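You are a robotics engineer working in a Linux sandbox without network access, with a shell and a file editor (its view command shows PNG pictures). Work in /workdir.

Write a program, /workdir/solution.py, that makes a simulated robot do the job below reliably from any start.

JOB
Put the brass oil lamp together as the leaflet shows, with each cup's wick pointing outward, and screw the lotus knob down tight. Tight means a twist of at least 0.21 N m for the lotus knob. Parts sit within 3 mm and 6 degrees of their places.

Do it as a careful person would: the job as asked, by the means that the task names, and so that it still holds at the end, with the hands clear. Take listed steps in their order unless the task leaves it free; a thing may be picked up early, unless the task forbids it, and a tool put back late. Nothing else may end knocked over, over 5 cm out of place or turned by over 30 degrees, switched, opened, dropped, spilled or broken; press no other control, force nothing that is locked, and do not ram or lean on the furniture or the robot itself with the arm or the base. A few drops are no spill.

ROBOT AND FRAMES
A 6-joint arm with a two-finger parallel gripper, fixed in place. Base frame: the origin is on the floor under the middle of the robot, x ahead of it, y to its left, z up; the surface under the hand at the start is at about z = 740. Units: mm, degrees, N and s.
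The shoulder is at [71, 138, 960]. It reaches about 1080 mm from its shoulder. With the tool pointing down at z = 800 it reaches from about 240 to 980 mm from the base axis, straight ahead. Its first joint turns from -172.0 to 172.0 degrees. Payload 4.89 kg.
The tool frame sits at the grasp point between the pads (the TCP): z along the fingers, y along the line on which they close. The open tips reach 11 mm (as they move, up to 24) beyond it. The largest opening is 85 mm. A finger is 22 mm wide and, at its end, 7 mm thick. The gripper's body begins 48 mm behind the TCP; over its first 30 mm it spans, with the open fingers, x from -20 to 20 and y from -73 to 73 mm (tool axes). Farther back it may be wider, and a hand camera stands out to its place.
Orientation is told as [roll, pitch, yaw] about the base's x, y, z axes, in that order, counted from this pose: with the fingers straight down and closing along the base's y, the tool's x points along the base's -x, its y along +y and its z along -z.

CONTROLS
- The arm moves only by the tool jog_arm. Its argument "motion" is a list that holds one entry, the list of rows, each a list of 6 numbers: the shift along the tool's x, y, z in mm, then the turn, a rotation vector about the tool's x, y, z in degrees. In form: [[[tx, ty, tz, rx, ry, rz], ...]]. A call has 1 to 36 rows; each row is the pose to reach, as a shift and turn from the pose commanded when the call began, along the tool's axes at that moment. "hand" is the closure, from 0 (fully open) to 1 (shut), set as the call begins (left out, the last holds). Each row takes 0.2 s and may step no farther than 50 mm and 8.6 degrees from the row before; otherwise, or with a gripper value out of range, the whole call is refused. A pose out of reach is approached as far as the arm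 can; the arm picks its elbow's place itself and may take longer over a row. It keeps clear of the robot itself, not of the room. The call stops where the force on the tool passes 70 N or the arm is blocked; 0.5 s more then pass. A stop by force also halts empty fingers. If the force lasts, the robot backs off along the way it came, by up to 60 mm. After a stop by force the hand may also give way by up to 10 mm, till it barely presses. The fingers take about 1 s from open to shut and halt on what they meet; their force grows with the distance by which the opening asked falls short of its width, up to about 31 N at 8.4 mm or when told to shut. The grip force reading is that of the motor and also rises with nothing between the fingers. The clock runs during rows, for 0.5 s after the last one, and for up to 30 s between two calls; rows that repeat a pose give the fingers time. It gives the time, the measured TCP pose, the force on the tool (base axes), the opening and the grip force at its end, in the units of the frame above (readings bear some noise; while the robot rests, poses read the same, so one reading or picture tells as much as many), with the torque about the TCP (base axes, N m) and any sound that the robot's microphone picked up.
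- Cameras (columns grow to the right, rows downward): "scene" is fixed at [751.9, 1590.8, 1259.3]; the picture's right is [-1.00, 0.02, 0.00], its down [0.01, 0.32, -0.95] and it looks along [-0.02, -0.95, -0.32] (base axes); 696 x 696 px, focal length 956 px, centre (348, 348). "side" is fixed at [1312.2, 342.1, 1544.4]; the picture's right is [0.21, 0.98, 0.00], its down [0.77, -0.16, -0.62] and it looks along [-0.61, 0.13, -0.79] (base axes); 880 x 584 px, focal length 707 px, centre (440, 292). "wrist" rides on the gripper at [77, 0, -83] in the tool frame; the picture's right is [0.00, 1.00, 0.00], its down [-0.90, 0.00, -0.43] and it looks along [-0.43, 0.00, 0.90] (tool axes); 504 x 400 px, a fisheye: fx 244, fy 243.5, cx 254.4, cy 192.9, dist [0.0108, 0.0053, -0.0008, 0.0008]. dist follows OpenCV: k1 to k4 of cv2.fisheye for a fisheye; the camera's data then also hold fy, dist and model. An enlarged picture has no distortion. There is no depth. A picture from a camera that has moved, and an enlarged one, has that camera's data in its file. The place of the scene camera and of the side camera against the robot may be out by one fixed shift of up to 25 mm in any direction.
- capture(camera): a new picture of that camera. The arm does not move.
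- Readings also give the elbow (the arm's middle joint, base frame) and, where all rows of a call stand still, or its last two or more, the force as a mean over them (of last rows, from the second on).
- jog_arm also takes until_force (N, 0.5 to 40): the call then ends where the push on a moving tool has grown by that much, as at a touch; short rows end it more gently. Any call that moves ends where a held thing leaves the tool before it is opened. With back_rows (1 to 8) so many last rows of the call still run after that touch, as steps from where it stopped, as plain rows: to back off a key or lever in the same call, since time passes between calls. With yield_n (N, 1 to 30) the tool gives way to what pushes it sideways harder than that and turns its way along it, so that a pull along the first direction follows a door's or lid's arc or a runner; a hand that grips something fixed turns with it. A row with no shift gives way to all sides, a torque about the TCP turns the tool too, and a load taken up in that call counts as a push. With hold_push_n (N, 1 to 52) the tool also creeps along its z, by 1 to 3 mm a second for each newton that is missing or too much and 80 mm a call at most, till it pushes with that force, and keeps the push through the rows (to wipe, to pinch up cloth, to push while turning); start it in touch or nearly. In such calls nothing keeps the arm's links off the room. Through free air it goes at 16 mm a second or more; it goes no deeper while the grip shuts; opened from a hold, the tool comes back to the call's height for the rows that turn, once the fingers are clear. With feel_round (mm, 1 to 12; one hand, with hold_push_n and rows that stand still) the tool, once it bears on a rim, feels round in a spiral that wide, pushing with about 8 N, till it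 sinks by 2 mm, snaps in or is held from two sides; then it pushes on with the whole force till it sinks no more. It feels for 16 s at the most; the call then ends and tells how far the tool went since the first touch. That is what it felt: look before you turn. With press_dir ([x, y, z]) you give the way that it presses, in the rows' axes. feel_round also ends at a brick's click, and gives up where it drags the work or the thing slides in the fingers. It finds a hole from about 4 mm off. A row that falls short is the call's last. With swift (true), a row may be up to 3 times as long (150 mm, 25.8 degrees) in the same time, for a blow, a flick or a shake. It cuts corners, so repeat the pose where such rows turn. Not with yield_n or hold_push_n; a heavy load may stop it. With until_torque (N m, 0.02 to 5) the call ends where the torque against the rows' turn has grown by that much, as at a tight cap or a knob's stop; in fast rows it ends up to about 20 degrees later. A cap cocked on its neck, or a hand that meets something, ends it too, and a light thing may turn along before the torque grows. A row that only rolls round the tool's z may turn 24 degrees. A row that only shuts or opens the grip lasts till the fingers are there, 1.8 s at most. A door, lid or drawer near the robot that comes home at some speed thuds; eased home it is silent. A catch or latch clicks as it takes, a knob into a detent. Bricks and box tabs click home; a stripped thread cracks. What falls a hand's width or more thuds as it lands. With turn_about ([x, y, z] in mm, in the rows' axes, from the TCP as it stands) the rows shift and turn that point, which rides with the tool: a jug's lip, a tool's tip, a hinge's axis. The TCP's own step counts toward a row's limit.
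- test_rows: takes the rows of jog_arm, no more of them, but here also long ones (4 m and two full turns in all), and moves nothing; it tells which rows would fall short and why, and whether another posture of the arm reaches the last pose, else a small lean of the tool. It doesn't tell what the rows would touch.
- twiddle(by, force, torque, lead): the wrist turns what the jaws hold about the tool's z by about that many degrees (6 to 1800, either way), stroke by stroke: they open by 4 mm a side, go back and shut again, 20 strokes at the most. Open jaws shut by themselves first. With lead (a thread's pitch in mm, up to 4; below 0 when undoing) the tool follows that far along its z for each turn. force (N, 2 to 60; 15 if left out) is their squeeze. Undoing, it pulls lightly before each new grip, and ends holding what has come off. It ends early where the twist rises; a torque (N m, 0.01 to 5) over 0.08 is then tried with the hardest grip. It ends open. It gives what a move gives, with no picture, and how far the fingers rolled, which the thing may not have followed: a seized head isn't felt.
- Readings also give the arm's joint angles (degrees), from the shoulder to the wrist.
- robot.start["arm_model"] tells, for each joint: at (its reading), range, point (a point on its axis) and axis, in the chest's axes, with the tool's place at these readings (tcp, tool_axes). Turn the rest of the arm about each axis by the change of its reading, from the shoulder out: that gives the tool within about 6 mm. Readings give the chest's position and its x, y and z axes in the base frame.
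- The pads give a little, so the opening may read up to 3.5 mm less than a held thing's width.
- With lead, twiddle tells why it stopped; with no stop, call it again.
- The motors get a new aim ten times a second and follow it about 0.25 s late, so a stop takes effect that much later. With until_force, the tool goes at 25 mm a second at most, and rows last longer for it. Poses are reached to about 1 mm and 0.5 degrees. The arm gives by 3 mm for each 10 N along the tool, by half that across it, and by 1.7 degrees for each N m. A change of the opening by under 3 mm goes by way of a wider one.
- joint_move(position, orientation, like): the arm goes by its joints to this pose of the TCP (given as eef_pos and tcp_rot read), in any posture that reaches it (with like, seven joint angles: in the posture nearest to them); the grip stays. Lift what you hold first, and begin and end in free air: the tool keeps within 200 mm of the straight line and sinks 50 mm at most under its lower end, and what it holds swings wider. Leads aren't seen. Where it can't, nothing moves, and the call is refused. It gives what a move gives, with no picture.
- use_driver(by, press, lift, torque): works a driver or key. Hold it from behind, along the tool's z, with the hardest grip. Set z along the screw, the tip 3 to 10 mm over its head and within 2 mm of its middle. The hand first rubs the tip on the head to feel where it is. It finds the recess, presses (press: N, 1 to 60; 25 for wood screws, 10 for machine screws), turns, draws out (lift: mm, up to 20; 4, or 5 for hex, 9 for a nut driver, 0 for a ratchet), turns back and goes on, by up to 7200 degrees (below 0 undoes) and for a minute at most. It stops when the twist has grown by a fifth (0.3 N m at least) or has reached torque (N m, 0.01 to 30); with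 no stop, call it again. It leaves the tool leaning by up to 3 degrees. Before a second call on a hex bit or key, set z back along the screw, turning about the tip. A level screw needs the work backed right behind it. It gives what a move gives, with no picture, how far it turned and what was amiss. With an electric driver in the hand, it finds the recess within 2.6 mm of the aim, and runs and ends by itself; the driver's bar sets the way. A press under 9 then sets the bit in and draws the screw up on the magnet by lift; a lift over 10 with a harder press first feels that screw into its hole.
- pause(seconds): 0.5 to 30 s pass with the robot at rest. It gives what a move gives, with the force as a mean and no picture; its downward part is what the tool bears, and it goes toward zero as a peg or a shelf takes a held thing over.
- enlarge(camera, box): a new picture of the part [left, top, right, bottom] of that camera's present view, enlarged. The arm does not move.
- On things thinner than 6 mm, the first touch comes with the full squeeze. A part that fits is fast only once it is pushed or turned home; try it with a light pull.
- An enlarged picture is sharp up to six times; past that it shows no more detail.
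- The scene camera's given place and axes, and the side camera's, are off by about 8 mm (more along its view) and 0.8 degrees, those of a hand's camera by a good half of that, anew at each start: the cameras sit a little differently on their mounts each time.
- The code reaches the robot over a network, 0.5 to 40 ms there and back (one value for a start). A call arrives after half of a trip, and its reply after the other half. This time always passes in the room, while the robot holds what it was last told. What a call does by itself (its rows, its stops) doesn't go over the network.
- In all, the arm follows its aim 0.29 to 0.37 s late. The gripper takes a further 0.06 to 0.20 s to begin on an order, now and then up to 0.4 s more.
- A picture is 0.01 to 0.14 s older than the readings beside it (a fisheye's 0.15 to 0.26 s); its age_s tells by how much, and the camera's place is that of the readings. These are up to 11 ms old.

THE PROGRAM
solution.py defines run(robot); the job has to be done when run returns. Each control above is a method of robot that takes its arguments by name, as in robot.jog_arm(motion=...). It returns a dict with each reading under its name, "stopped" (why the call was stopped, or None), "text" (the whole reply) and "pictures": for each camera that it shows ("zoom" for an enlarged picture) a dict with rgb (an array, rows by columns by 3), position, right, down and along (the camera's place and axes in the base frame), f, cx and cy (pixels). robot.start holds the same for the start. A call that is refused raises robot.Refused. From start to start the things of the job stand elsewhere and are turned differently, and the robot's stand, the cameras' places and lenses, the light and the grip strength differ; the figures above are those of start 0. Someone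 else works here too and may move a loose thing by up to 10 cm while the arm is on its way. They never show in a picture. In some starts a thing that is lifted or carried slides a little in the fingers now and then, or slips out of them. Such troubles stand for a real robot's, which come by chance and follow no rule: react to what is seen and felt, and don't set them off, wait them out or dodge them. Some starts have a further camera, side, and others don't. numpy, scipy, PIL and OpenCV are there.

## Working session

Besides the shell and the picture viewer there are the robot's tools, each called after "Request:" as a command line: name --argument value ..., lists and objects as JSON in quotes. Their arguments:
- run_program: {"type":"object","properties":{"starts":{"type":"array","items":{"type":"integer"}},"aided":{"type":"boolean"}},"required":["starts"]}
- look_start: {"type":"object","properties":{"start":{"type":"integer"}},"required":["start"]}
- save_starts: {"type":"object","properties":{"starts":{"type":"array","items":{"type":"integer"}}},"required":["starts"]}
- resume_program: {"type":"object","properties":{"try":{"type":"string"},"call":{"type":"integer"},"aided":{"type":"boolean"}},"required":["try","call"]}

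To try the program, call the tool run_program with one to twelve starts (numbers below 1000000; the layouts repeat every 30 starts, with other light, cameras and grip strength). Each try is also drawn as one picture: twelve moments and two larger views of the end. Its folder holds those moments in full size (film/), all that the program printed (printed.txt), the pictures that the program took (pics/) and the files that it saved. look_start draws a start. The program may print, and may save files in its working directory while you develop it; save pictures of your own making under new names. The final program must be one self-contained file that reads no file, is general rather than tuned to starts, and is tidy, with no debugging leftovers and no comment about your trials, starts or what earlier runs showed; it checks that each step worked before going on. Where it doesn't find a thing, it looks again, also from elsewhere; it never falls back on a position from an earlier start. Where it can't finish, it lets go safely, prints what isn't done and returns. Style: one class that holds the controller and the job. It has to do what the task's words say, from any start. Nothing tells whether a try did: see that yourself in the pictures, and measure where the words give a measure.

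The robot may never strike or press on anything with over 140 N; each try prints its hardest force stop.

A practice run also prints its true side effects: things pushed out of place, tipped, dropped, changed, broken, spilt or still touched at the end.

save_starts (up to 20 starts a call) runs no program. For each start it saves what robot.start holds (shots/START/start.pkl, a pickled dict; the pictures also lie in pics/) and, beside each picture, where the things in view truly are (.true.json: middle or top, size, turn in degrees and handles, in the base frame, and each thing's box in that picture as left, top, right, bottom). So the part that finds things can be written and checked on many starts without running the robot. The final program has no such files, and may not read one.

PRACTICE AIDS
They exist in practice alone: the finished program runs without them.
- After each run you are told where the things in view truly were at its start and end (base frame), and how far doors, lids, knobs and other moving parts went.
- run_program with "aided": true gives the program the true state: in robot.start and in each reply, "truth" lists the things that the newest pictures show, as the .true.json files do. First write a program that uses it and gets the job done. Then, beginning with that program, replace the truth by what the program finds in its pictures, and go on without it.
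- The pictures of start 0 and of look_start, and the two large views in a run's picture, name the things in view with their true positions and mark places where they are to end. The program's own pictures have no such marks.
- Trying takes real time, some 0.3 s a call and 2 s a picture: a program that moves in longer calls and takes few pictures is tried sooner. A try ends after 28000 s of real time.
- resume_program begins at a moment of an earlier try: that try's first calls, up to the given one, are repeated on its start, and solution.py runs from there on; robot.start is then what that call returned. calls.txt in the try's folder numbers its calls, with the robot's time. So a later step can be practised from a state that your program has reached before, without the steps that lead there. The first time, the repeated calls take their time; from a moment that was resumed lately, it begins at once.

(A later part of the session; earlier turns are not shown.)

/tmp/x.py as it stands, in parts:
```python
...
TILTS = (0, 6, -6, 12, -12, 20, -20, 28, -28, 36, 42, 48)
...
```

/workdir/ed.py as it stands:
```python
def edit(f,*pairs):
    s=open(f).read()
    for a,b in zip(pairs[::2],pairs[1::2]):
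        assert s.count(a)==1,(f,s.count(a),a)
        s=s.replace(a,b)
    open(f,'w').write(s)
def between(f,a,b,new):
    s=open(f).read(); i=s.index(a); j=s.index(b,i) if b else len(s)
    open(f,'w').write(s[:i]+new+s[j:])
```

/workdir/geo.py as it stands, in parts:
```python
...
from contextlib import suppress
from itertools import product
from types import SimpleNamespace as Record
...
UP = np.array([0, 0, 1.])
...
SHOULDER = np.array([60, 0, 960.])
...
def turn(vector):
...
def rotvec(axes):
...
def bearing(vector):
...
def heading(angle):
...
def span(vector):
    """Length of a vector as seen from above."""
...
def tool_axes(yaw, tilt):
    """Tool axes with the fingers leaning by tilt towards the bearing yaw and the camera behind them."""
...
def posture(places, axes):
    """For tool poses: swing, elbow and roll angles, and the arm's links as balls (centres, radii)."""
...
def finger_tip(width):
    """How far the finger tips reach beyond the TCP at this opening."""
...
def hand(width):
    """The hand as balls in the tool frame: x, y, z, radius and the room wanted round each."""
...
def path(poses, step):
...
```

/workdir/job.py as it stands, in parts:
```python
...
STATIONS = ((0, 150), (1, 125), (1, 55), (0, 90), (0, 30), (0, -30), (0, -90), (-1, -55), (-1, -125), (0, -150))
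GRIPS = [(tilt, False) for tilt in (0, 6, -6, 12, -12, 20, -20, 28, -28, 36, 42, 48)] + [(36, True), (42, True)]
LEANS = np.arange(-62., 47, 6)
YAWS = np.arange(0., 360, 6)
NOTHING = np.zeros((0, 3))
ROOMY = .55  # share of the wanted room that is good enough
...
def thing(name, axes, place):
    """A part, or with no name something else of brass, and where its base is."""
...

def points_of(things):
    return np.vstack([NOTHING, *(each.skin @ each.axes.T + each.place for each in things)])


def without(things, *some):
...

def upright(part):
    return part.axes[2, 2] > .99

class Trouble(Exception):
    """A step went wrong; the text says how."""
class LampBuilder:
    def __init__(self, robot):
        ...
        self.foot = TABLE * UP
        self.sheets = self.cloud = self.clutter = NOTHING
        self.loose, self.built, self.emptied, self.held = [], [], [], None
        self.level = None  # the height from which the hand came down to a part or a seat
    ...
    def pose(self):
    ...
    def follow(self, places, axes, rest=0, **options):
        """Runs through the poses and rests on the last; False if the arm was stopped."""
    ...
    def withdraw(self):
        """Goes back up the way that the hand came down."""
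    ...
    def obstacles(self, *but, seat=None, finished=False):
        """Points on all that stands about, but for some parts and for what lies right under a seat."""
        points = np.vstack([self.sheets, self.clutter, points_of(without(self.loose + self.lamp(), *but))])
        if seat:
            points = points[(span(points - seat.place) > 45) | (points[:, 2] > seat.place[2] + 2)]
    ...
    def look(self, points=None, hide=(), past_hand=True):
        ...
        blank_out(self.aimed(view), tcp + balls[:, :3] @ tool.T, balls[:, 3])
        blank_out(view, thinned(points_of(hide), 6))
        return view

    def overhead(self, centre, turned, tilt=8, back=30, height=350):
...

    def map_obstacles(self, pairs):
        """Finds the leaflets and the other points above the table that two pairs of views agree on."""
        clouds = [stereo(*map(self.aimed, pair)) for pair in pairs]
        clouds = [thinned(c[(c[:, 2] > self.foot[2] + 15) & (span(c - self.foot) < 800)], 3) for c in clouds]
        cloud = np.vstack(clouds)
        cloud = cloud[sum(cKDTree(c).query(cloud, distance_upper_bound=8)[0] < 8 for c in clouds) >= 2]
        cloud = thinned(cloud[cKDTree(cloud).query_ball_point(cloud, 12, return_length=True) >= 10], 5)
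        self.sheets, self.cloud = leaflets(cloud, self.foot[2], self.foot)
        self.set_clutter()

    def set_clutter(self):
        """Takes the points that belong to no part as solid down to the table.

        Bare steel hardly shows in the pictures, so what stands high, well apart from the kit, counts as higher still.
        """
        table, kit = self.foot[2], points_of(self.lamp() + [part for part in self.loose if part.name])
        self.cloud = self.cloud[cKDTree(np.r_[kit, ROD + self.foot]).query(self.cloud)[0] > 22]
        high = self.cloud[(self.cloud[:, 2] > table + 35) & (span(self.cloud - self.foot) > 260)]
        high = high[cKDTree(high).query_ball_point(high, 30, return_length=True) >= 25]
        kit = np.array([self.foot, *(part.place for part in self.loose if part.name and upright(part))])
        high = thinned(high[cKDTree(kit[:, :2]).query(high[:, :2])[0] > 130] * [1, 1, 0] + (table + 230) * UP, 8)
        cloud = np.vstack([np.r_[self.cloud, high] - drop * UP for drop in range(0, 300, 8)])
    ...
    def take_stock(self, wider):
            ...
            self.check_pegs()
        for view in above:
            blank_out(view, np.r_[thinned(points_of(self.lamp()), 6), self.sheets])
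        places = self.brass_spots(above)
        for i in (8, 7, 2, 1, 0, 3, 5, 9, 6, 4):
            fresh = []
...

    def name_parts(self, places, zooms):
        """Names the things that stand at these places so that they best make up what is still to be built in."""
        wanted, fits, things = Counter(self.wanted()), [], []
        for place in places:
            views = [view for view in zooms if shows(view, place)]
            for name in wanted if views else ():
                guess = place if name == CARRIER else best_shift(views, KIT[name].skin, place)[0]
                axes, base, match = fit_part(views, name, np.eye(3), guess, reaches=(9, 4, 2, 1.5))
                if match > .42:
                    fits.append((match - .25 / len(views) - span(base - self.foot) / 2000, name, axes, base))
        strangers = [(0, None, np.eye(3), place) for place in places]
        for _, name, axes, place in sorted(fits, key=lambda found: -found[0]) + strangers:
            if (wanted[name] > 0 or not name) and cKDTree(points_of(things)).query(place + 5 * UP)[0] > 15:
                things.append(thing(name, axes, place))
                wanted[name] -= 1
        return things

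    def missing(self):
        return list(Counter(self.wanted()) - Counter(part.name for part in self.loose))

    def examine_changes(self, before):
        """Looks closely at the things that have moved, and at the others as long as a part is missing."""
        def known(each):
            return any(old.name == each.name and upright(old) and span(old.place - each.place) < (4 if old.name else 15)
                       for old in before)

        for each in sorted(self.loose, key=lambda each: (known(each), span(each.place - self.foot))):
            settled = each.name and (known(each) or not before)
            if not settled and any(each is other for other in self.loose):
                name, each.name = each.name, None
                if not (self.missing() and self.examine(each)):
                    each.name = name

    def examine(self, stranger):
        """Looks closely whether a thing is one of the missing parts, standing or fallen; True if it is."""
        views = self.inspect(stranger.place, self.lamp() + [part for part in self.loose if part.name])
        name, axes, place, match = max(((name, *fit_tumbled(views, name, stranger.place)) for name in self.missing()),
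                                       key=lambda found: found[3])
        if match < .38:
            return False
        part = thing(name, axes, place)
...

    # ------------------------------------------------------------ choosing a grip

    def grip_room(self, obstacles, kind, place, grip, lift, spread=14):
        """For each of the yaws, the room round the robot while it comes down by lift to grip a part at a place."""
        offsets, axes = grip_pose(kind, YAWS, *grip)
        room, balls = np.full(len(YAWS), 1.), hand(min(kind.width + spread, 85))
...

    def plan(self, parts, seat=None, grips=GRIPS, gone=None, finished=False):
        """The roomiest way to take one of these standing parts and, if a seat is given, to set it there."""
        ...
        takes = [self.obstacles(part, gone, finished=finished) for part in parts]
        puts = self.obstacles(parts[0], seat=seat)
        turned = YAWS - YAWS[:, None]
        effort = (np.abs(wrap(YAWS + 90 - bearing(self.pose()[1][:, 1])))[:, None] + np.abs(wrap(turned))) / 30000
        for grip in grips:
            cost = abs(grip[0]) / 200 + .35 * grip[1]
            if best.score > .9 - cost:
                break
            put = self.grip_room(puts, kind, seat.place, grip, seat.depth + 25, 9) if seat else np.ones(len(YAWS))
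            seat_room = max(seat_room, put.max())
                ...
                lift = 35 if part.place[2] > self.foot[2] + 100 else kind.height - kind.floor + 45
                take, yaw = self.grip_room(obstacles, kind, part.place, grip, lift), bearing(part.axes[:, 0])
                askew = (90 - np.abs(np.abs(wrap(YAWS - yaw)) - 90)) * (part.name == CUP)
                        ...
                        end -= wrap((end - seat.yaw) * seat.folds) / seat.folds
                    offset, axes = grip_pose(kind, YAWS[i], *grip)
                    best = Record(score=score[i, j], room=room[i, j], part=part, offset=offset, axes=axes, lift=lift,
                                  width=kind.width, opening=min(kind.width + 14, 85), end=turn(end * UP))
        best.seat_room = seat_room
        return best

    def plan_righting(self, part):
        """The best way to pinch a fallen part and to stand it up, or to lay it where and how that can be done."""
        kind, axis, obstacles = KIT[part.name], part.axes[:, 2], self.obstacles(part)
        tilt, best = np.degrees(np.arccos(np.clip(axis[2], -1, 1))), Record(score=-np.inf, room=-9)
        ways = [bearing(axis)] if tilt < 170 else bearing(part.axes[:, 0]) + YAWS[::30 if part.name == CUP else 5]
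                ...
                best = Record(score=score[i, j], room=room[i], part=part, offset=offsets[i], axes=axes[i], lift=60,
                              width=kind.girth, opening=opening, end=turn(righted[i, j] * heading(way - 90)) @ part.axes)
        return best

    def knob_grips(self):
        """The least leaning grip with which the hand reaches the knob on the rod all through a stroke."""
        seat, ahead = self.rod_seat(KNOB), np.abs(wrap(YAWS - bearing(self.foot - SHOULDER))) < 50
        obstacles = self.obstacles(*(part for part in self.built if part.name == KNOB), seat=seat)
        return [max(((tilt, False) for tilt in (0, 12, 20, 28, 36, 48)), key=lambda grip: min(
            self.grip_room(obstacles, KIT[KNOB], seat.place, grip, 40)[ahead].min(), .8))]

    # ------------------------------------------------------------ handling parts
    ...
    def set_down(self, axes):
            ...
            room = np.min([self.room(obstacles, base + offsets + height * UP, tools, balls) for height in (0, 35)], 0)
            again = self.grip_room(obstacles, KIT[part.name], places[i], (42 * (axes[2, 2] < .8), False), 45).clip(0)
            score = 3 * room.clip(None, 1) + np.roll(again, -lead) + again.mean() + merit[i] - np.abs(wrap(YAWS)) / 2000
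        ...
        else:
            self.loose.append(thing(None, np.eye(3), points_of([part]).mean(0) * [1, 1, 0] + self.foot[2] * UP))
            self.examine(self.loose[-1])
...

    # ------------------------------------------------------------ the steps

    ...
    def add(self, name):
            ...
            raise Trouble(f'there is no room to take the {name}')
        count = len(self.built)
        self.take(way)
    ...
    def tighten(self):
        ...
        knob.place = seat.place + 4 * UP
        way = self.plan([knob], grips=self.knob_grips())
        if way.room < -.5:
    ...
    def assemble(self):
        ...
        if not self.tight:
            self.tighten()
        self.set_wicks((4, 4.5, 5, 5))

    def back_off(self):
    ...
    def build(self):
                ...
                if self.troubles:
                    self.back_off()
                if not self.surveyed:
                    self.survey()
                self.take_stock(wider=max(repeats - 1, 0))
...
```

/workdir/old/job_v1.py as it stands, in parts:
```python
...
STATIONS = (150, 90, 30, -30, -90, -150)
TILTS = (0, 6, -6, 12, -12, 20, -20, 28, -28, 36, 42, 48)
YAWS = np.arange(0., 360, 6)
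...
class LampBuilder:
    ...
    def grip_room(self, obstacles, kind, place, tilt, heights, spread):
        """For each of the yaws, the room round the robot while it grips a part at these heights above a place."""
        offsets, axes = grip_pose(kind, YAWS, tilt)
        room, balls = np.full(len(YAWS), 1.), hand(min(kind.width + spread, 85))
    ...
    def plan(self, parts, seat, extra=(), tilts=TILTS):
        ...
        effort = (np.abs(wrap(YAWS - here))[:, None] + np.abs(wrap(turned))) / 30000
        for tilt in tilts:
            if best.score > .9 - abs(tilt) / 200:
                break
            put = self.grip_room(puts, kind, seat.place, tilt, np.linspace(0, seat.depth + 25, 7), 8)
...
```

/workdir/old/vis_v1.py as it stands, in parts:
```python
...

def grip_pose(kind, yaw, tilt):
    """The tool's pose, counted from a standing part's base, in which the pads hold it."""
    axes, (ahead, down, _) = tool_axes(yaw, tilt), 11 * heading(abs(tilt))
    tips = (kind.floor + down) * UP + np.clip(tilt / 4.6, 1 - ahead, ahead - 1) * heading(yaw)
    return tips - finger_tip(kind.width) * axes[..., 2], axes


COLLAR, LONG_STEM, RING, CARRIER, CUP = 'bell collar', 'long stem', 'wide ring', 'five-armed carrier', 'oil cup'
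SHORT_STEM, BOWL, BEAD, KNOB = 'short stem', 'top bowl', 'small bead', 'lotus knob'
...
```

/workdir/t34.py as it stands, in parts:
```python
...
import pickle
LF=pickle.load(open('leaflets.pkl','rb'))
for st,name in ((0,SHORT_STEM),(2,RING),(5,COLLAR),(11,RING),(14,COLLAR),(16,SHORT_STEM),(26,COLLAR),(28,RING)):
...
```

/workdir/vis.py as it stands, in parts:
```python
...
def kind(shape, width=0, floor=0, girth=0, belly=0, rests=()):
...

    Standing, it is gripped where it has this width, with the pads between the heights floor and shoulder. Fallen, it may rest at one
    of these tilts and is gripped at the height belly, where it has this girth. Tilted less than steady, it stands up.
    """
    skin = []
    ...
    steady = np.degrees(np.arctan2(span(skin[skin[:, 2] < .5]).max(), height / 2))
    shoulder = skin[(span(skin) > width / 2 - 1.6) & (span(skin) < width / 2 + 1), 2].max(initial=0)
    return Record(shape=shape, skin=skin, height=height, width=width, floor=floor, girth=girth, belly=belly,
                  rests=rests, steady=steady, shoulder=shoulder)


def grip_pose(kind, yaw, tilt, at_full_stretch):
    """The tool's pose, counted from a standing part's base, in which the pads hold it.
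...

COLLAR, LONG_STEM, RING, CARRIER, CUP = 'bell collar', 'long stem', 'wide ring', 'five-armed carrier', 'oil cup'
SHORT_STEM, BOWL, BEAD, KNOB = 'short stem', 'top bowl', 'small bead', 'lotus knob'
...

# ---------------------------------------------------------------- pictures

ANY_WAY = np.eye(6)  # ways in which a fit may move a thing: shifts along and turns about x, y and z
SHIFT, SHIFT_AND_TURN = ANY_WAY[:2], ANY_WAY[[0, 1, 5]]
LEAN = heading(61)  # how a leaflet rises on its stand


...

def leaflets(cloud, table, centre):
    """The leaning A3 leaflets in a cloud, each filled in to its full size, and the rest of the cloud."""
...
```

```bash
cd /workdir && cp job.py old/job_025.py && cp vis.py old/vis_025.py && cp geo.py old/geo_025.py && python3 - <<'E'
from ed import *
# ---- vis
edit('vis.py',
'''    Standing, it is gripped where it has this width, with the pads between the heights floor and shoulder. Fallen, it may rest at one
    of these tilts and is gripped at the height belly, where it has this girth. Tilted less than steady, it stands up.
''','''    Standing, it is gripped where it has this width, with the pads down to the height floor. Fallen, it may rest at one
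    of these tilts and is gripped at the height belly, where it has this girth. Tilted less than steady, it stands up.
''',
'''    shoulder = skin[(span(skin) > width / 2 - 1.6) & (span(skin) < width / 2 + 1), 2].max(initial=0)
''','',
'rests=rests, steady=steady, shoulder=shoulder)','rests=rests, steady=steady)')
between('vis.py','def grip_pose','COLLAR, LONG_STEM, RING','''def grip_pose(kind, yaw, tilt):
    """The tool's pose, counted from a standing part's base, in which the pads hold it."""
    axes, (ahead, down, _) = tool_axes(yaw, tilt), 11 * heading(abs(tilt))
    tips = (kind.floor + down) * UP + np.clip(tilt / 4.6, 1 - ahead, ahead - 1) * heading(yaw)
    return tips - finger_tip(kind.width) * axes[..., 2], axes


''')
edit('vis.py','''

# ---------------------------------------------------------------- pictures
''','''
# A leaflet is an A3 board that leans back over a flat sole. Its frame lies under the middle of the top edge, x ahead.
LEAN, LEAFLET_TOP = heading(61), 265
BOARD = np.array([((LEAFLET_TOP - z) * LEAN[0] / LEAN[1], y, z) for z in range(3, 274, 5) for y in range(-220, 221, 5)])
SOLE = np.array([(x, y, 3) for x in range(-46, 147, 8) for y in range(-212, 213, 8)])
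PRINT = BOARD[(np.abs(BOARD[:, 1]) < 200) & (BOARD[:, 2] > 15)][::2]
PINCHES = [Record(at=np.array([2, y, LEAFLET_TOP - 4]), axes=turn([0, -29, 0]) @ tool_axes(yaw, 0))
           for y in (0, -80, 80) for yaw in (-90, 90)]


def off_sole(points):
    """How far points, given in a leaflet's frame, lie outside its sole as seen from above."""
    return np.maximum(np.abs(points[..., 0] - 50) - 97, np.abs(points[..., 1]) - 210)


def glide(leaflet, axes, place):
    """The frames and places that a leaflet passes as it slides to a pose."""
    share = np.linspace(0, 1, 30)[:, None]
    turns = turn(share * rotvec(axes @ leaflet.axes.T))
    return turns @ leaflet.axes, leaflet.place + share * (place - leaflet.place)


# ---------------------------------------------------------------- pictures
''','LEAN = heading(61)  # how a leaflet rises on its stand\n','')
between('vis.py','def leaflets',None,'''def find_leaflet(cloud, foot):
    """The leaflet that has most points in a cloud, or None. Of one seen in part, the end near the foot is trusted."""
    high = cloud[cloud[:, 2] > foot[2] + 45]
    if len(high) < 400:
        return None
    a, b, c = high[np.random.default_rng(0).integers(len(high), size=(3, 1500))]
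    normal = np.cross(b - a, c - a)
    normal /= np.linalg.norm(normal, axis=1, keepdims=True) + 1e-9
    leaning = np.abs(np.abs(normal[:, 2]) - LEAN[0]) < .08
    best = np.argmax((np.abs(high @ normal.T - (a * normal).sum(1)) < 4).sum(0) * leaning)
    middle, normal = a[best], normal[best]
    for _ in range(10):
        edge = heading(bearing(normal) + 90)
        on = high[(np.abs((high - middle) @ normal) < 5) & (np.abs((high - middle) @ edge) < 230)]
        on = on[np.argsort(on @ edge)]
        on = max(np.split(on, np.flatnonzero(np.diff(on @ edge) > 25) + 1), key=len)
        if len(on) < 80:
            return None
        middle = on.mean(0)
        normal = np.linalg.svd(on - middle, full_matrices=False)[2][2]
    if len(on) < 400 or np.ptp(on[:, 2]) < 70 or abs(abs(normal[2]) - LEAN[0]) > .08:
        return None
    axes = turn(bearing(normal * normal[2]) * UP)
    x, _, z = (middle - foot) @ axes
    near, far = sorted(np.percentile((on - foot) @ axes[:, 1], [.3, 99.7]), key=abs)
    y = near + np.sign(far - near) * max(abs(far - near) / 2, 200)
    place = foot + axes @ [x - (LEAFLET_TOP - z) * LEAN[0] / LEAN[1], y, 0]
    return Record(name='leaflet', axes=axes, place=place, skin=np.r_[BOARD, SOLE])
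''')
# ---- job
edit('job.py',
"GRIPS = [(tilt, False) for tilt in (0, 6, -6, 12, -12, 20, -20, 28, -28, 36, 42, 48)] + [(36, True), (42, True)]",
"TILTS = (0, 6, -6, 12, -12, 20, -20, 28, -28, 36, 42, 48)",
'''        self.sheets = self.cloud = self.clutter = NOTHING
''','''        self.rim = self.cloud = self.clutter = NOTHING
        self.leaflets, self.slid = [], []
''',
'''        points = np.vstack([self.sheets, self.clutter, points_of(without(self.loose + self.lamp(), *but))])
''','''        points = np.r_[self.clutter, points_of(without(self.loose + self.lamp() + self.leaflets, *but))]
''',
'''        """Points on all that stands about, but for some parts and''','''        """Points on all that stands about, but for some things and''')
between('job.py','    def map_obstacles','    def set_clutter','''    def map_obstacles(self, pairs):
        """From the points that two pairs of views agree on, finds the table's rim, the leaflets and the clutter."""
        clouds = [stereo(*map(self.aimed, pair)) for pair in pairs]
        clouds = [thinned(c[(c[:, 2] > self.foot[2] - 15) & (span(c - self.foot) < 800)], 3) for c in clouds]
        cloud = np.vstack(clouds)
        cloud = cloud[sum(cKDTree(c).query(cloud, distance_upper_bound=8)[0] < 8 for c in clouds) >= 2]
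        cloud = thinned(cloud[cKDTree(cloud).query_ball_point(cloud, 12, return_length=True) >= 10], 5)
        level = cloud[:, 2] < self.foot[2] + 15
        self.rim = ConvexHull(np.r_[cloud[level], self.foot + circle(64, 0)][:, :2]).equations
        self.leaflets, self.cloud = [], cloud[~level]
        while leaflet := find_leaflet(self.cloud, self.foot):
            self.leaflets.append(leaflet)
            points = (self.cloud - leaflet.place) @ leaflet.axes
            self.cloud = self.cloud[(cKDTree(BOARD).query(points)[0] > 25) & (off_sole(points) > 0)]
        self.set_clutter()

    def inland(self, points):
        """How far points lie inside the table's rim."""
        return -(points[:, :2] @ self.rim[:, :2].T + self.rim[:, 2]).max(1)

''')
E
cat > t38.py <<'E'
"""stereo pairs of all tapes -> v/pairs.pkl (clouds, foot, true leaflets)"""
import rp,sol25 as S,numpy as np,sys,pickle,glob,os
out=pickle.load(open('v/clouds2.pkl','rb')) if os.path.exists('v/clouds2.pkl') else {}
for run in sorted(os.path.basename(r) for r in glob.glob('runs/02[345]_*')):
    if run in out: continue
    T=rp.load(run); s=S.Dev(S.Tape(rp.Fake(T,0))); P=[]
    o=S.LampBuilder.map_obstacles
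    def mo(self,pairs):
        out[run]=([S.stereo(*map(s.aimed,p)).astype(np.float32) for p in pairs],s.foot,[t for t in s.robot.truth.values() if t['name']=='leaflet'])
        if P: raise rp.End()
        P.append(1); o(self,pairs)
    s.map_obstacles=mo.__get__(s)
    try: s.survey()
    except rp.End as e: print(run,e,run in out)
pickle.dump(out,open('v/clouds2.pkl','wb'))
E
time python3 t38.py
```

```text
023_start13 diverged at 10: jog_arm vs enlarge False
023_start14 diverged at 10: jog_arm vs enlarge False
023_start19 diverged at 10: jog_arm vs enlarge False
023_start8 diverged at 10: jog_arm vs enlarge False
024_start1  True
024_start17 diverged at 60: enlarge vs jog_arm True
024_start2  True
025_start0  True
025_start10  True
025_start11  True
025_start14  True
025_start16  True
025_start5  True
025_start7  True
025_start9  True
real	5m17.642s
user	4m56.554s
sys	0m21.264s
```

```bash
cd /workdir && cat > t39.py <<'E'
import numpy as np,pickle,cv2
from replay import *
LF=pickle.load(open('leaflets.pkl','rb'))
ims=[]
for run,(clouds,foot,tr) in pickle.load(open('v/clouds2.pkl','rb')).items():
    s=LampBuilder.__new__(LampBuilder); s.foot=foot; s.loose=[]; s.built=[]; s.aimed=lambda v:v
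    import replay; replay.stereo=lambda c:c.astype(float)
    s.map_obstacles([[c] for c in clouds])
    o=[]
    for l in s.leaflets:
        t=min(tr+LF[int(run.split('start')[1])],key=lambda t:span(np.array(t['centre'])-l.place))
        d=(np.array(t['centre'])-l.place)@l.axes
        o.append(f"[dx {d[0]-52:.0f} dy {d[1]:.0f} dyaw {(t['yaw']-bearing(l.axes[:,1])+90)%180-90:.1f} inland {s.inland((l.place+64*l.axes[:,0])[None])[0]:.0f}]")
    print(run,*o)
    im=np.full((400,460,3),255,np.uint8); px=lambda p:(int(230+(p[0]-foot[0])/3.6),int(160-(p[1]-foot[1])/3.6))
    g=s.table_grid(foot,800,12).reshape(-1,3)
    for p in g[s.inland(g)>0]: cv2.circle(im,px(p),2,(225,225,225),-1)
    for p in s.clutter[np.argsort(s.clutter[:,2])]: cv2.circle(im,px(p),1,(0,int(np.clip(200-(p[2]-740),0,255)),int(np.clip(p[2]-740,0,255))),-1)
    for p in points_of(s.leaflets)[::7]: cv2.circle(im,px(p),0,(255,0,0),-1)
    cv2.circle(im,px(foot),18,(0,0,0),1); cv2.circle(im,px([60,0]),55,(0,0,0),1); cv2.putText(im,run,(5,15),0,.5,(0,0,0)); ims.append(im)
ims+=[ims[0]*0]*(12-len(ims))
cv2.imwrite('v/a.png',np.vstack([np.hstack(ims[i:i+4]) for i in (0,4,8)]))
E
python3 t39.py
```

```text
Traceback (most recent call last):
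  File "/workdir/t39.py", line 2, in <module>
    from replay import *
  File "/workdir/replay.py", line 2, in <module>
    exec(open('geo.py').read()+open('vis.py').read()+open('job.py').read())
    ~~~~^^^^^^^^^^^^^^^^^^^^^^^^^^^^^^^^^^^^^^^^^^^^^^^^^^^^^^^^^^^^^^^^^^^
  File "<string>", line 537, in <module>
  File "<string>", line 1011, in LampBuilder
NameError: name 'GRIPS' is not defined
```

View /workdir/v/a.png

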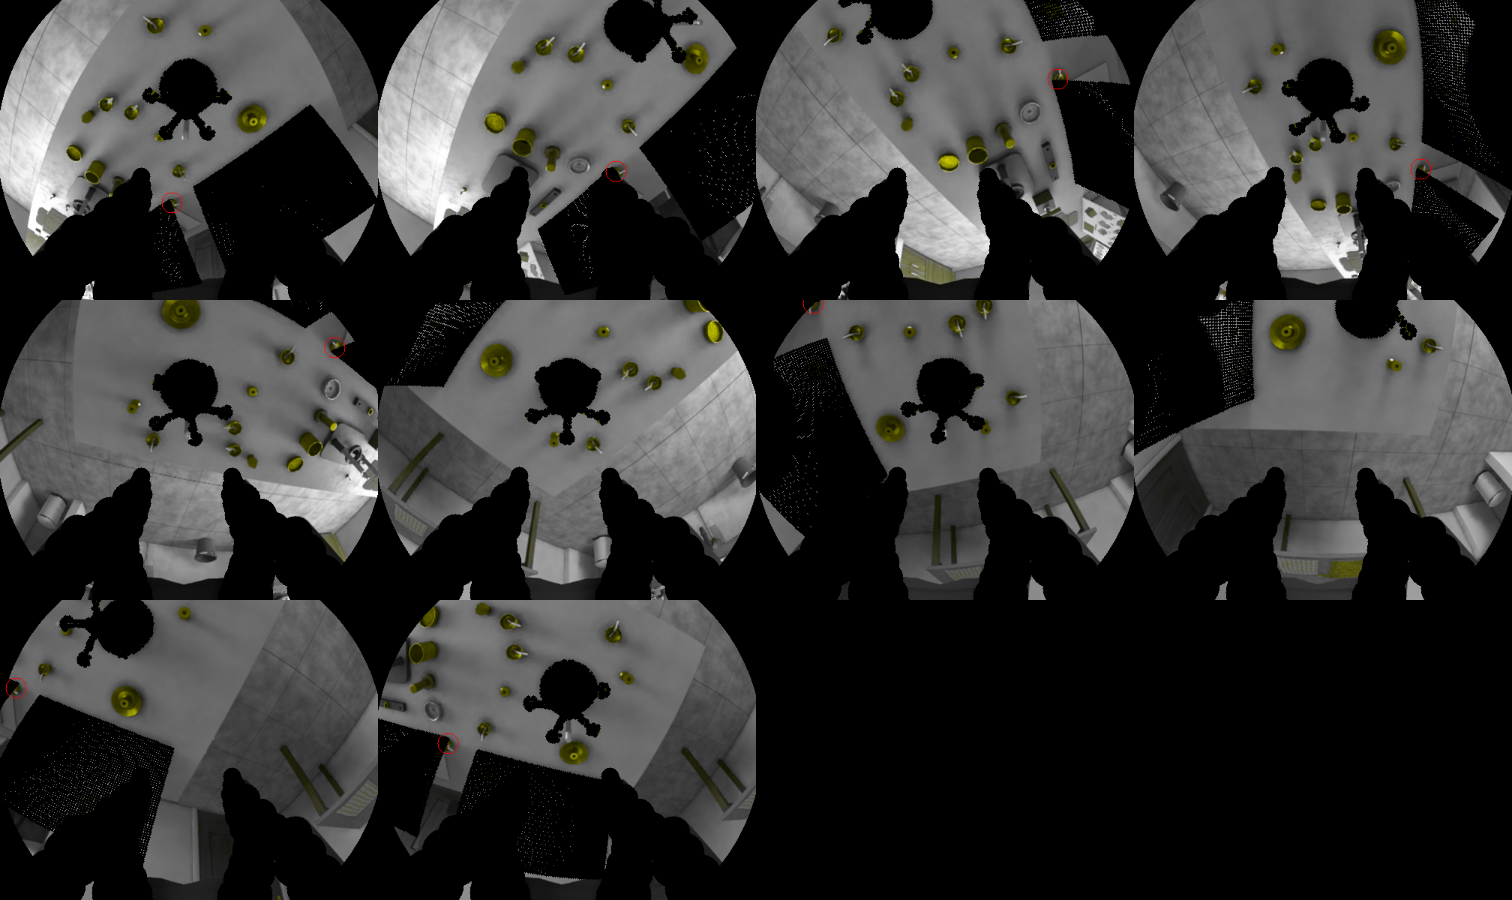

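```bash
cd /workdir && python3 - <<'E'
from ed import *
# ---- taking stock
edit('job.py',
'''        for view in above:
            blank_out(view, np.r_[thinned(points_of(self.lamp()), 6), self.sheets])
        places = self.brass_spots(above)
''','''        above = hiding(above, self.lamp() + [Record(skin=PRINT, axes=x.axes, place=x.place) for x in self.leaflets])
        places = self.brass_spots(above)
''',
'''        self.set_clutter()
        self.examine_changes(before)
''','''        self.find_strangers(above)
        self.set_clutter()
        self.examine_changes(before, above)
''',
'''        blank_out(view, thinned(points_of(hide), 6))
        return view
''','''        return hiding([view], hide)[0]
''',
'''def upright(part):''','''def hiding(views, things):
    """Copies of the views that are blank where these things are."""
    views, points = deepcopy(views), thinned(points_of(things), 6)
    for view in views:
        blank_out(view, points)
    return views


def upright(part):''')
edit('geo.py','from itertools import product','from copy import deepcopy\nfrom itertools import product')
between('job.py','    def name_parts','    # ------------------------------------------------------------ choosing a grip','''    def name_parts(self, places, zooms):
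        """The parts that stand at these places, named so that they best make up what is still to be built in."""
        wanted, fits, parts = Counter(self.wanted()), [], []
        for place in places:
            views = [view for view in zooms if shows(view, place)]
            for name in wanted if views else ():
                guess = place if name == CARRIER else best_shift(views, KIT[name].skin, place)[0]
                axes, base, match = fit_part(views, name, np.eye(3), guess, reaches=(9, 4, 2, 1.5))
                if match > .42:
                    fits.append((match - .25 / len(views) - span(base - self.foot) / 2000, name, axes, base))
        for _, name, axes, place in sorted(fits, key=lambda found: -found[0]):
            if wanted[name] > 0 and apart(place, parts):
                parts.append(thing(name, axes, place))
                wanted[name] -= 1
        return parts

    def parts(self):
        return [each for each in self.loose if each.name]

    def missing(self):
        return list(Counter(self.wanted()) - Counter(part.name for part in self.loose))

    def find_strangers(self, views):
        """Notes the brass that is left in the views besides the known parts."""
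        self.loose = self.parts()
        for place in self.brass_spots(hiding(views, self.loose)):
            if apart(place, self.loose):
                self.loose.append(stranger_at(place))

    def note(self, part):
        self.loose = [each for each in self.loose if each.name or apart(each.place, [part])] + [part]

    def examine_changes(self, before, views):
        """Looks closely at the parts that have moved, and at the other brass things as long as a part is missing."""
        def known(each):
            return any(old.name == each.name and upright(old) and span(old.place - each.place) < (4 if old.name else 15)
                       for old in before)

        unsure = []
        for part in self.parts():
            if before and not known(part):
                self.loose = without(self.loose, part) + [stranger_at(part.place)]
                if not self.examine(self.loose[-1]):
                    unsure.append(part)
        self.find_strangers(views)
        for each in sorted(self.loose, key=lambda each: (known(each), span(each.place - self.foot))):
            if not each.name and self.missing() and any(each is other for other in self.loose):
                self.examine(each)
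        for part in unsure:
            if part.name in self.missing():
                self.note(part)

    def examine(self, stranger):
        """Looks closely whether a thing is one of the missing parts, standing or fallen; True if it is."""
        views = self.inspect(stranger.place, self.lamp() + self.parts())
        name, axes, place, match = max(((name, *fit_tumbled(views, name, stranger.place)) for name in self.missing()),
                                       key=lambda found: found[3])
        if match < .38:
            return False
        part = thing(name, axes, place)
        if upright(part):
            part.axes = turn(bearing(axes[:, 0]) * UP)
        self.loose = without(self.loose, stranger)
        self.note(part)
        return True

''')
edit('job.py','''def points_of(things):''','''def stranger_at(place):
    return thing(None, np.eye(3), place)


def points_of(things):''',
'''def hiding(views''','''def apart(place, things):
    """Whether a place on the table is clear of these things."""
    return cKDTree(points_of(things)).query(place + 5 * UP)[0] > 15


def hiding(views''',
"thing(None, np.eye(3), points_of([part]).mean(0) * [1, 1, 0] + self.foot[2] * UP)","stranger_at(points_of([part]).mean(0) * [1, 1, 0] + self.foot[2] * UP)",
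"points_of(self.lamp() + [part for part in self.loose if part.name])","points_of(self.lamp() + self.parts())",
"*(part.place for part in self.loose if part.name and upright(part))])","*(part.place for part in self.standing())])",
'''    def missing(self):''','''    def standing(self, name=None):
        return [part for part in self.parts() if upright(part) and name in (None, part.name)]

    def missing(self):''')
# ---- grips
edit('job.py',
"def grip_room(self, obstacles, kind, place, grip, lift, spread=14):","def grip_room(self, obstacles, kind, place, tilt, lift, spread=14):",
"grip_pose(kind, YAWS, *grip)","grip_pose(kind, YAWS, tilt)",
"def plan(self, parts, seat=None, grips=GRIPS, gone=None, finished=False):","def plan(self, parts, gone=None, seat=None, tilts=TILTS, finished=False):",
"puts = self.obstacles(parts[0], seat=seat)","puts = self.obstacles(parts[0], gone, seat=seat)",
'''        for grip in grips:
            cost = abs(grip[0]) / 200 + .35 * grip[1]
''','''        for tilt in tilts:
            cost = abs(tilt) / 200
''',
"seat.place, grip, seat.depth + 25, 9)","seat.place, tilt, seat.depth + 25, 9)",
"kind, part.place, grip, lift)","kind, part.place, tilt, lift)",
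"grip_pose(kind, YAWS[i], *grip)","grip_pose(kind, YAWS[i], tilt)",
"        best.seat_room = seat_room\n","        best.seat, best.seat_room = seat, seat_room\n",
"def plan_righting(self, part):","def plan_righting(self, part, gone=None):",
"self.obstacles(part)\n        tilt, best","self.obstacles(part, gone)\n        tilt, best",
"Record(score=-np.inf, room=-9)","Record(score=-np.inf, room=-9, part=part)",
'''@ part.axes)
        return best

    def knob_grips(self):
        """The least leaning grip with''','''@ part.axes)
        best.seat = None
        return best

    def knob_tilts(self):
        """The least tilt with''',
'''        return [max(((tilt, False) for tilt in (0, 12, 20, 28, 36, 48)), key=lambda grip: min(
            self.grip_room(obstacles, KIT[KNOB], seat.place, grip, 40)[ahead].min(), .8))]
''','''        return [max((0, 12, 20, 28, 36, 48), key=lambda tilt: min(
            self.grip_room(obstacles, KIT[KNOB], seat.place, tilt, 40)[ahead].min(), .8))]
''',
"(42 * (axes[2, 2] < .8), False), 45)","42 * (axes[2, 2] < .8), 45)",
"self.plan([knob], grips=self.knob_grips())","self.plan([knob], tilts=self.knob_tilts())")
between('job.py','    # ------------------------------------------------------------ the steps','        count = len(self.built)','''    # ------------------------------------------------------------ making room

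    def move_aside(self, way):
        self.take(way)
        self.set_down(way.part.axes if upright(way.part) else way.end)

    def leaflet_goals(self, leaflet, way):
        """Poses on the table, the nearest first, in which a leaflet is well clear of the robot on a way."""
        ends = [(way.part.place, np.eye(3), way.lift)]
        if way.seat:
            ends.append((way.seat.place, way.end @ way.part.axes.T, way.seat.depth + 25))
        poses = [(place + turned @ way.offset + height * UP, turned @ way.axes)
                 for place, turned, lift in ends for height in np.linspace(0, lift, 3)]
        tcps, tools = map(np.array, zip(*poses))
        balls, (*_, centres, radii) = hand(way.opening)[::3], posture(tcps, tools)
        centres = np.concatenate([centres, tcps[:, None] + balls[:, :3] @ tools.swapaxes(1, 2)], 1)
        moves = np.array(list(product(range(-150, 151, 30), range(-300, 301, 30), range(-60, 61, 15))))
        moves = moves[np.argsort(np.linalg.norm(moves * [1.5, 1, 5], axis=1))]
        frames, places = turn(moves[:, 2:] * UP) @ leaflet.axes, leaflet.place + moves * [1, 1, 0] @ leaflet.axes.T
        steady, board = self.inland(places + 64 * frames[:, :, 0]) > 50, cKDTree(BOARD)
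        for axes, place in zip(frames[steady], places[steady]):
            gaps = board.query((centres - place) @ axes, distance_upper_bound=120)[0] - np.r_[radii, balls[:, 3]]
            if gaps.min() > 25:
                yield axes, place

    def shift_leaflet(self, leaflet, way):
        """Slides a leaflet out of a way if there is a free place for it; True if so."""
        obstacles = self.obstacles(leaflet, finished=True)
        about = np.r_[obstacles.data[self.inland(obstacles.data) > 25], SHOULDER + circle(200, 0, 60)]
        about = thinned(about * [1, 1, 0], 12)
        for axes, place in self.leaflet_goals(leaflet, way):
            frames, places = glide(leaflet, axes, place)
            gaps = off_sole((about - places[:, None]) @ frames)
            for pinch in PINCHES if (gaps > np.minimum(gaps[0] - 2, 20)).all() else ():
                if self.room(obstacles, places + frames @ pinch.at, frames @ pinch.axes, hand(70)).min() > 1:
                    self.slid.append((leaflet, pinch, leaflet.axes, leaflet.place))
                    self.slide(leaflet, pinch, axes, place)
                    return True
        return False

    def slide(self, leaflet, pinch, axes, place):
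        """Pinches a leaflet by its top edge and slides it over the table to a pose."""
        way = Record(part=leaflet, offset=leaflet.axes @ pinch.at, axes=leaflet.axes @ pinch.axes,
                     lift=70, width=6.5, opening=70)
        self.approach(way)
        self.grip(way)
        frames, places = glide(leaflet, axes, place)
        arrived = self.follow(places + frames @ pinch.at, frames @ pinch.axes, 2, until_force=8)
        tcp, tool = self.pose()
        leaflet.axes = turn(bearing(tool @ pinch.axes[0]) * UP)
        leaflet.place = (tcp - leaflet.axes @ pinch.at) * [1, 1, 0] + place[2] * UP
        self.fingers(way.opening)
        self.withdraw()
        if not arrived:
            raise Trouble('the leaflet does not slide')

    def put_leaflets_back(self):
        while self.slid:
            self.slide(*self.slid[-1])
            self.slid.pop()

    def make_room(self, planner, way):
        """Moves a leaflet, a neighbour or the part itself to a better place if that gives more room; False if not."""
        for leaflet in self.leaflets:
            if (wish := planner(leaflet)).room > max(way.room + .2, 0) and self.shift_leaflet(leaflet, wish):
                return True
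        alike = self.standing(way.part.name) if way.seat else []
        near = [part for part in without(self.standing(), way.part, *alike) if span(part.place - way.part.place) < 170]
        for i, part in enumerate(alike + near):
            after = way.seat_room if i < len(alike) else planner(part).room
            if after > way.room + .2 and (detour := self.plan([part])).room > max(way.room + .2, -.5):
                self.move_aside(detour)
                return True
        return False

    def roomy_way(self, planner):
        """The planner's way, once up to three things that take its room are moved; planner(thing) omits a thing."""
        way = planner(None)
        for _ in range(3):
            if way.room > ROOMY or not self.make_room(planner, way):
                break
            way = planner(None)
        return way

    def stand_up_fallen(self):
        for _ in range(4):
            ways = [self.roomy_way(partial(self.plan_righting, part)) for part in without(self.parts(), *self.standing())[:1]]
            if not any(way.room > 0 for way in ways):
                return
            self.move_aside(ways[0])

    def clear_surroundings(self):
        """Moves the parts that the lamp's arms and cups would keep the hand from."""
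        for part in without(self.standing(), *self.standing(CARRIER)):
            later = self.plan([part], finished=True).room
            if later < ROOMY and (way := self.plan([part])).room > max(later + .2, 0):
                self.move_aside(way)

    # ------------------------------------------------------------ the steps

    def add(self, name):
        """Builds in one part and checks that it is there."""
        seat, tilts = self.next_seat(name), self.knob_tilts() if name == KNOB else TILTS
        if not self.standing(name):
            raise Trouble(f'the {name} was not found' if name in self.missing() else f'the {name} has fallen over')
        way = self.roomy_way(lambda gone: self.plan(self.standing(name), gone, seat, tilts))
        if way.room < -.5:
            raise Trouble(f'there is no room to take the {name}')
''')
edit('geo.py','from itertools import product','from functools import partial\nfrom itertools import product')
edit('job.py','''            self.tighten()
        self.set_wicks''','''            self.tighten()
        self.put_leaflets_back()
        self.set_wicks''',
'''            self.back_off()
        print('Not done''','''            self.back_off()
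            self.put_leaflets_back()
        print('Not done''')
E
python3 t39.py
```

```text
024_start1 [dx -1 dy -1 dyaw -0.3 inland 114] [dx -0 dy 17 dyaw 0.1 inland 42]
024_start17 [dx -3 dy -2 dyaw 0.7 inland 131] [dx -9 dy -486 dyaw -0.9 inland 34]
024_start2 [dx 1 dy -1 dyaw 0.9 inland 109] [dx -3 dy 13 dyaw -0.1 inland 26]
025_start0 [dx -3 dy -1 dyaw -0.4 inland 92] [dx -2 dy -545 dyaw -1.4 inland 32]
025_start10 [dx -2 dy -1 dyaw 0.3 inland 147] [dx -6 dy -554 dyaw -6.9 inland 40]
025_start11 [dx 0 dy -2 dyaw 0.5 inland 129] [dx -25 dy -540 dyaw -1.9 inland 65]
025_start14 [dx -4 dy -1 dyaw -0.3 inland 72] [dx -16 dy -515 dyaw 0.0 inland 77]
025_start16 [dx 16 dy -557 dyaw -1.6 inland 34] [dx -0 dy -6 dyaw -0.5 inland 99]
025_start5 [dx -2 dy -2 dyaw 0.3 inland 64] [dx 5 dy -467 dyaw 1.9 inland -44]
025_start7 [dx -2 dy -0 dyaw 0.5 inland 47] [dx -17 dy -597 dyaw -0.2 inland 35]
025_start9 [dx -2 dy -5 dyaw -1.1 inland 69] [dx -12 dy -577 dyaw -4.2 inland 60]
```

View /workdir/v/a.png

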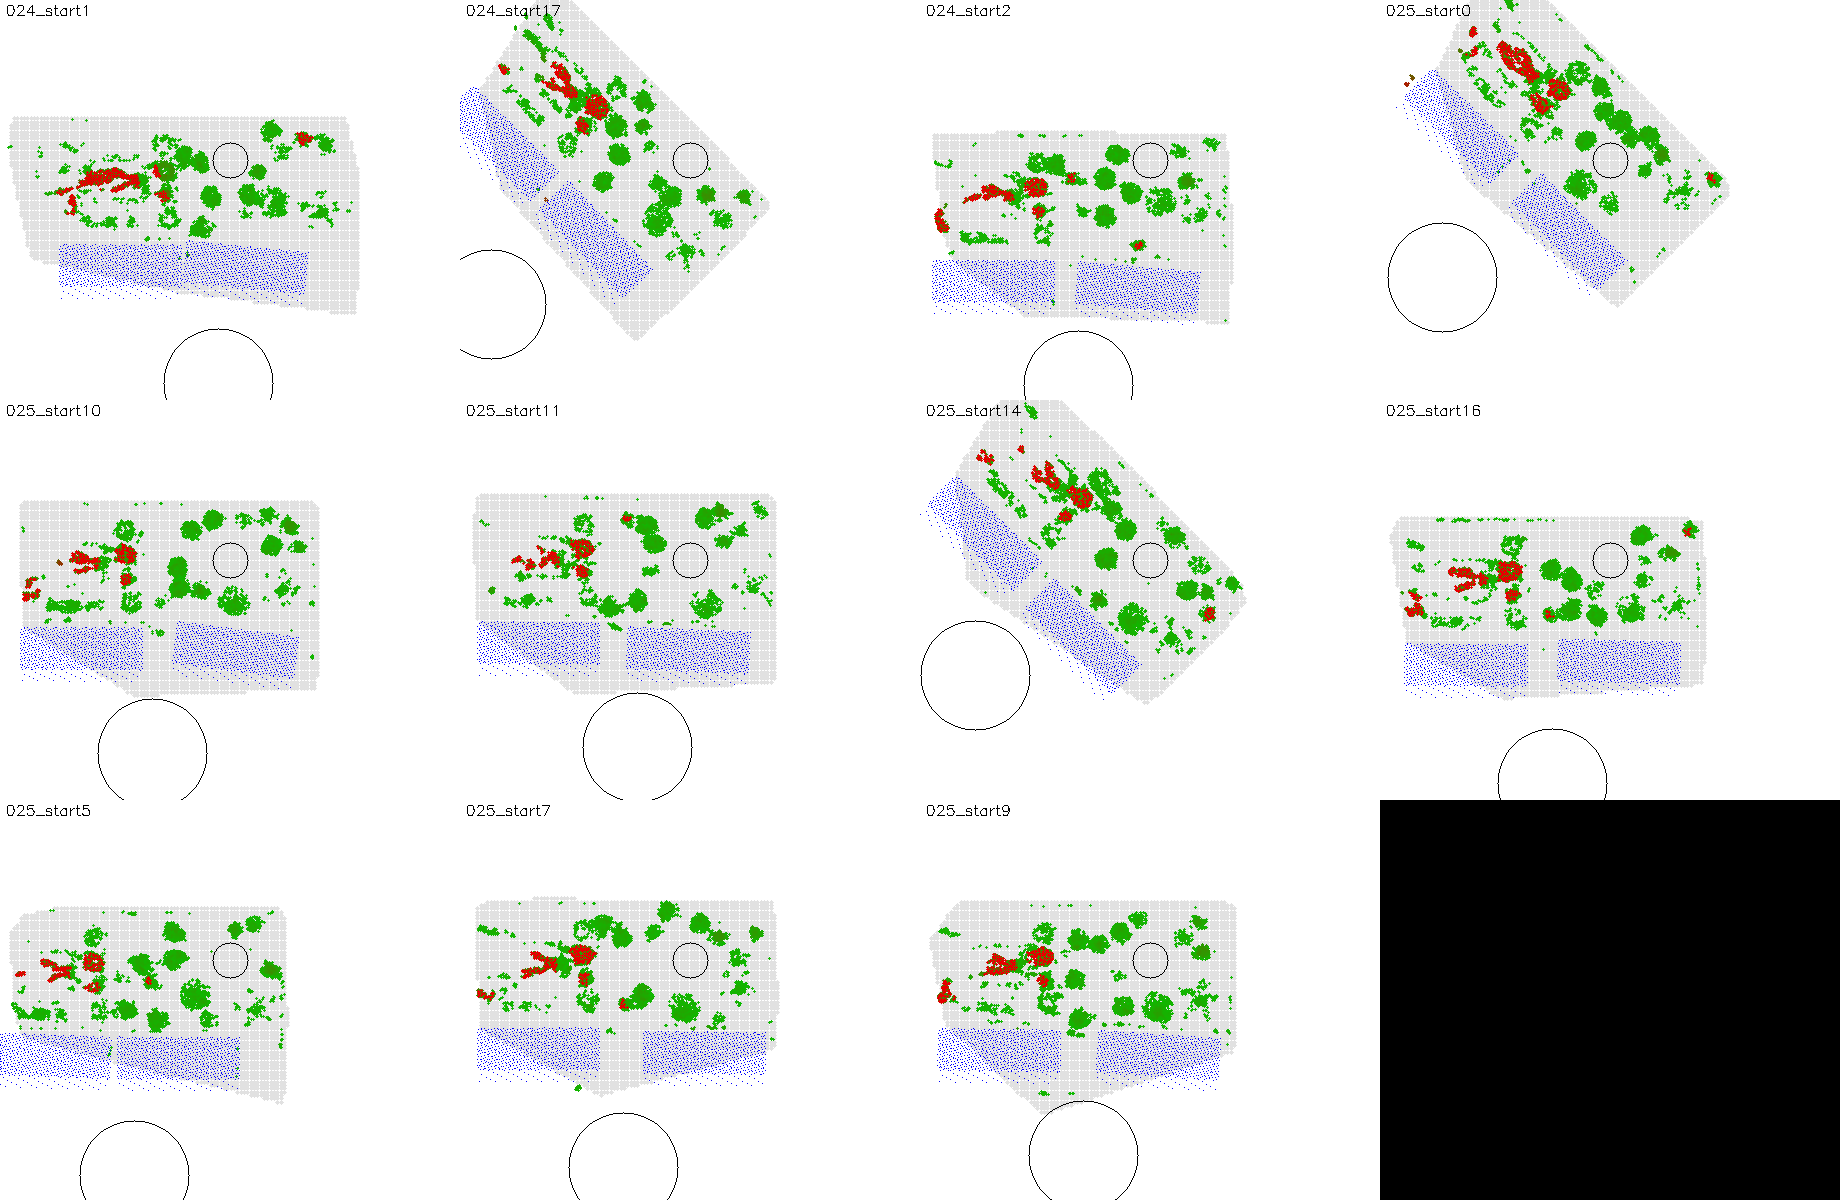

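```bash
cd /workdir && python3 - <<'E'
from ed import *
edit('vis.py','max(abs(far - near) / 2, 200)','max(abs(far - near) / 2, 208)',
'''def find_leaflet''','''def agreed(clouds, low, high):
    """The points between two heights that at least two clouds have in common, without the stray ones."""
    clouds = [thinned(cloud[(cloud[:, 2] > low) & (cloud[:, 2] < high)], 3) for cloud in clouds]
    cloud = np.vstack(clouds)
    cloud = cloud[sum(cKDTree(other).query(cloud, distance_upper_bound=8)[0] < 8 for other in clouds) >= 2]
    return thinned(cloud[cKDTree(cloud).query_ball_point(cloud, 12, return_length=True) >= 10], 5)


def find_leaflet''')
between('job.py','    def map_obstacles','        while leaflet := ','''    def map_obstacles(self, pairs):
        """Finds the table's rim, the leaflets and the clutter from pairs of views."""
        clouds, table = [stereo(*map(self.aimed, pair)) for pair in pairs], self.foot[2]
        clouds = [cloud[span(cloud - self.foot) < 800] for cloud in clouds]
        level = np.r_[agreed(clouds, table - 12, table + 12), self.foot + circle(64, 0)]
        self.rim = ConvexHull(level[:, :2]).equations
        self.leaflets, self.cloud = [], agreed(clouds, table + 15, np.inf)
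''')
E
python3 t39.py
```

```text
024_start1 [dx -1 dy -1 dyaw -0.3 inland 114] [dx -0 dy 9 dyaw 0.1 inland 40]
024_start17 [dx -3 dy -2 dyaw 0.7 inland 131] [dx -9 dy -494 dyaw -0.9 inland 22]
024_start2 [dx 1 dy -1 dyaw 0.9 inland 109] [dx -3 dy 5 dyaw -0.1 inland 19]
025_start0 [dx -3 dy -1 dyaw -0.4 inland 92] [dx -2 dy -553 dyaw -1.4 inland 27]
025_start10 [dx -2 dy -1 dyaw 0.3 inland 147] [dx -6 dy -562 dyaw -6.9 inland 26]
025_start11 [dx 0 dy -2 dyaw 0.5 inland 129] [dx -25 dy -548 dyaw -1.9 inland 61]
025_start14 [dx -4 dy -1 dyaw -0.3 inland 72] [dx -16 dy -523 dyaw 0.0 inland 72]
025_start16 [dx 16 dy -565 dyaw -1.6 inland 29] [dx -0 dy -6 dyaw -0.5 inland 99]
025_start5 [dx -2 dy -2 dyaw 0.3 inland 64] [dx 5 dy -475 dyaw 1.9 inland -49]
025_start7 [dx -2 dy -0 dyaw 0.5 inland 47] [dx -17 dy -605 dyaw -0.2 inland 28]
025_start9 [dx -2 dy -5 dyaw -1.1 inland 58] [dx -12 dy -585 dyaw -4.2 inland 29]
```

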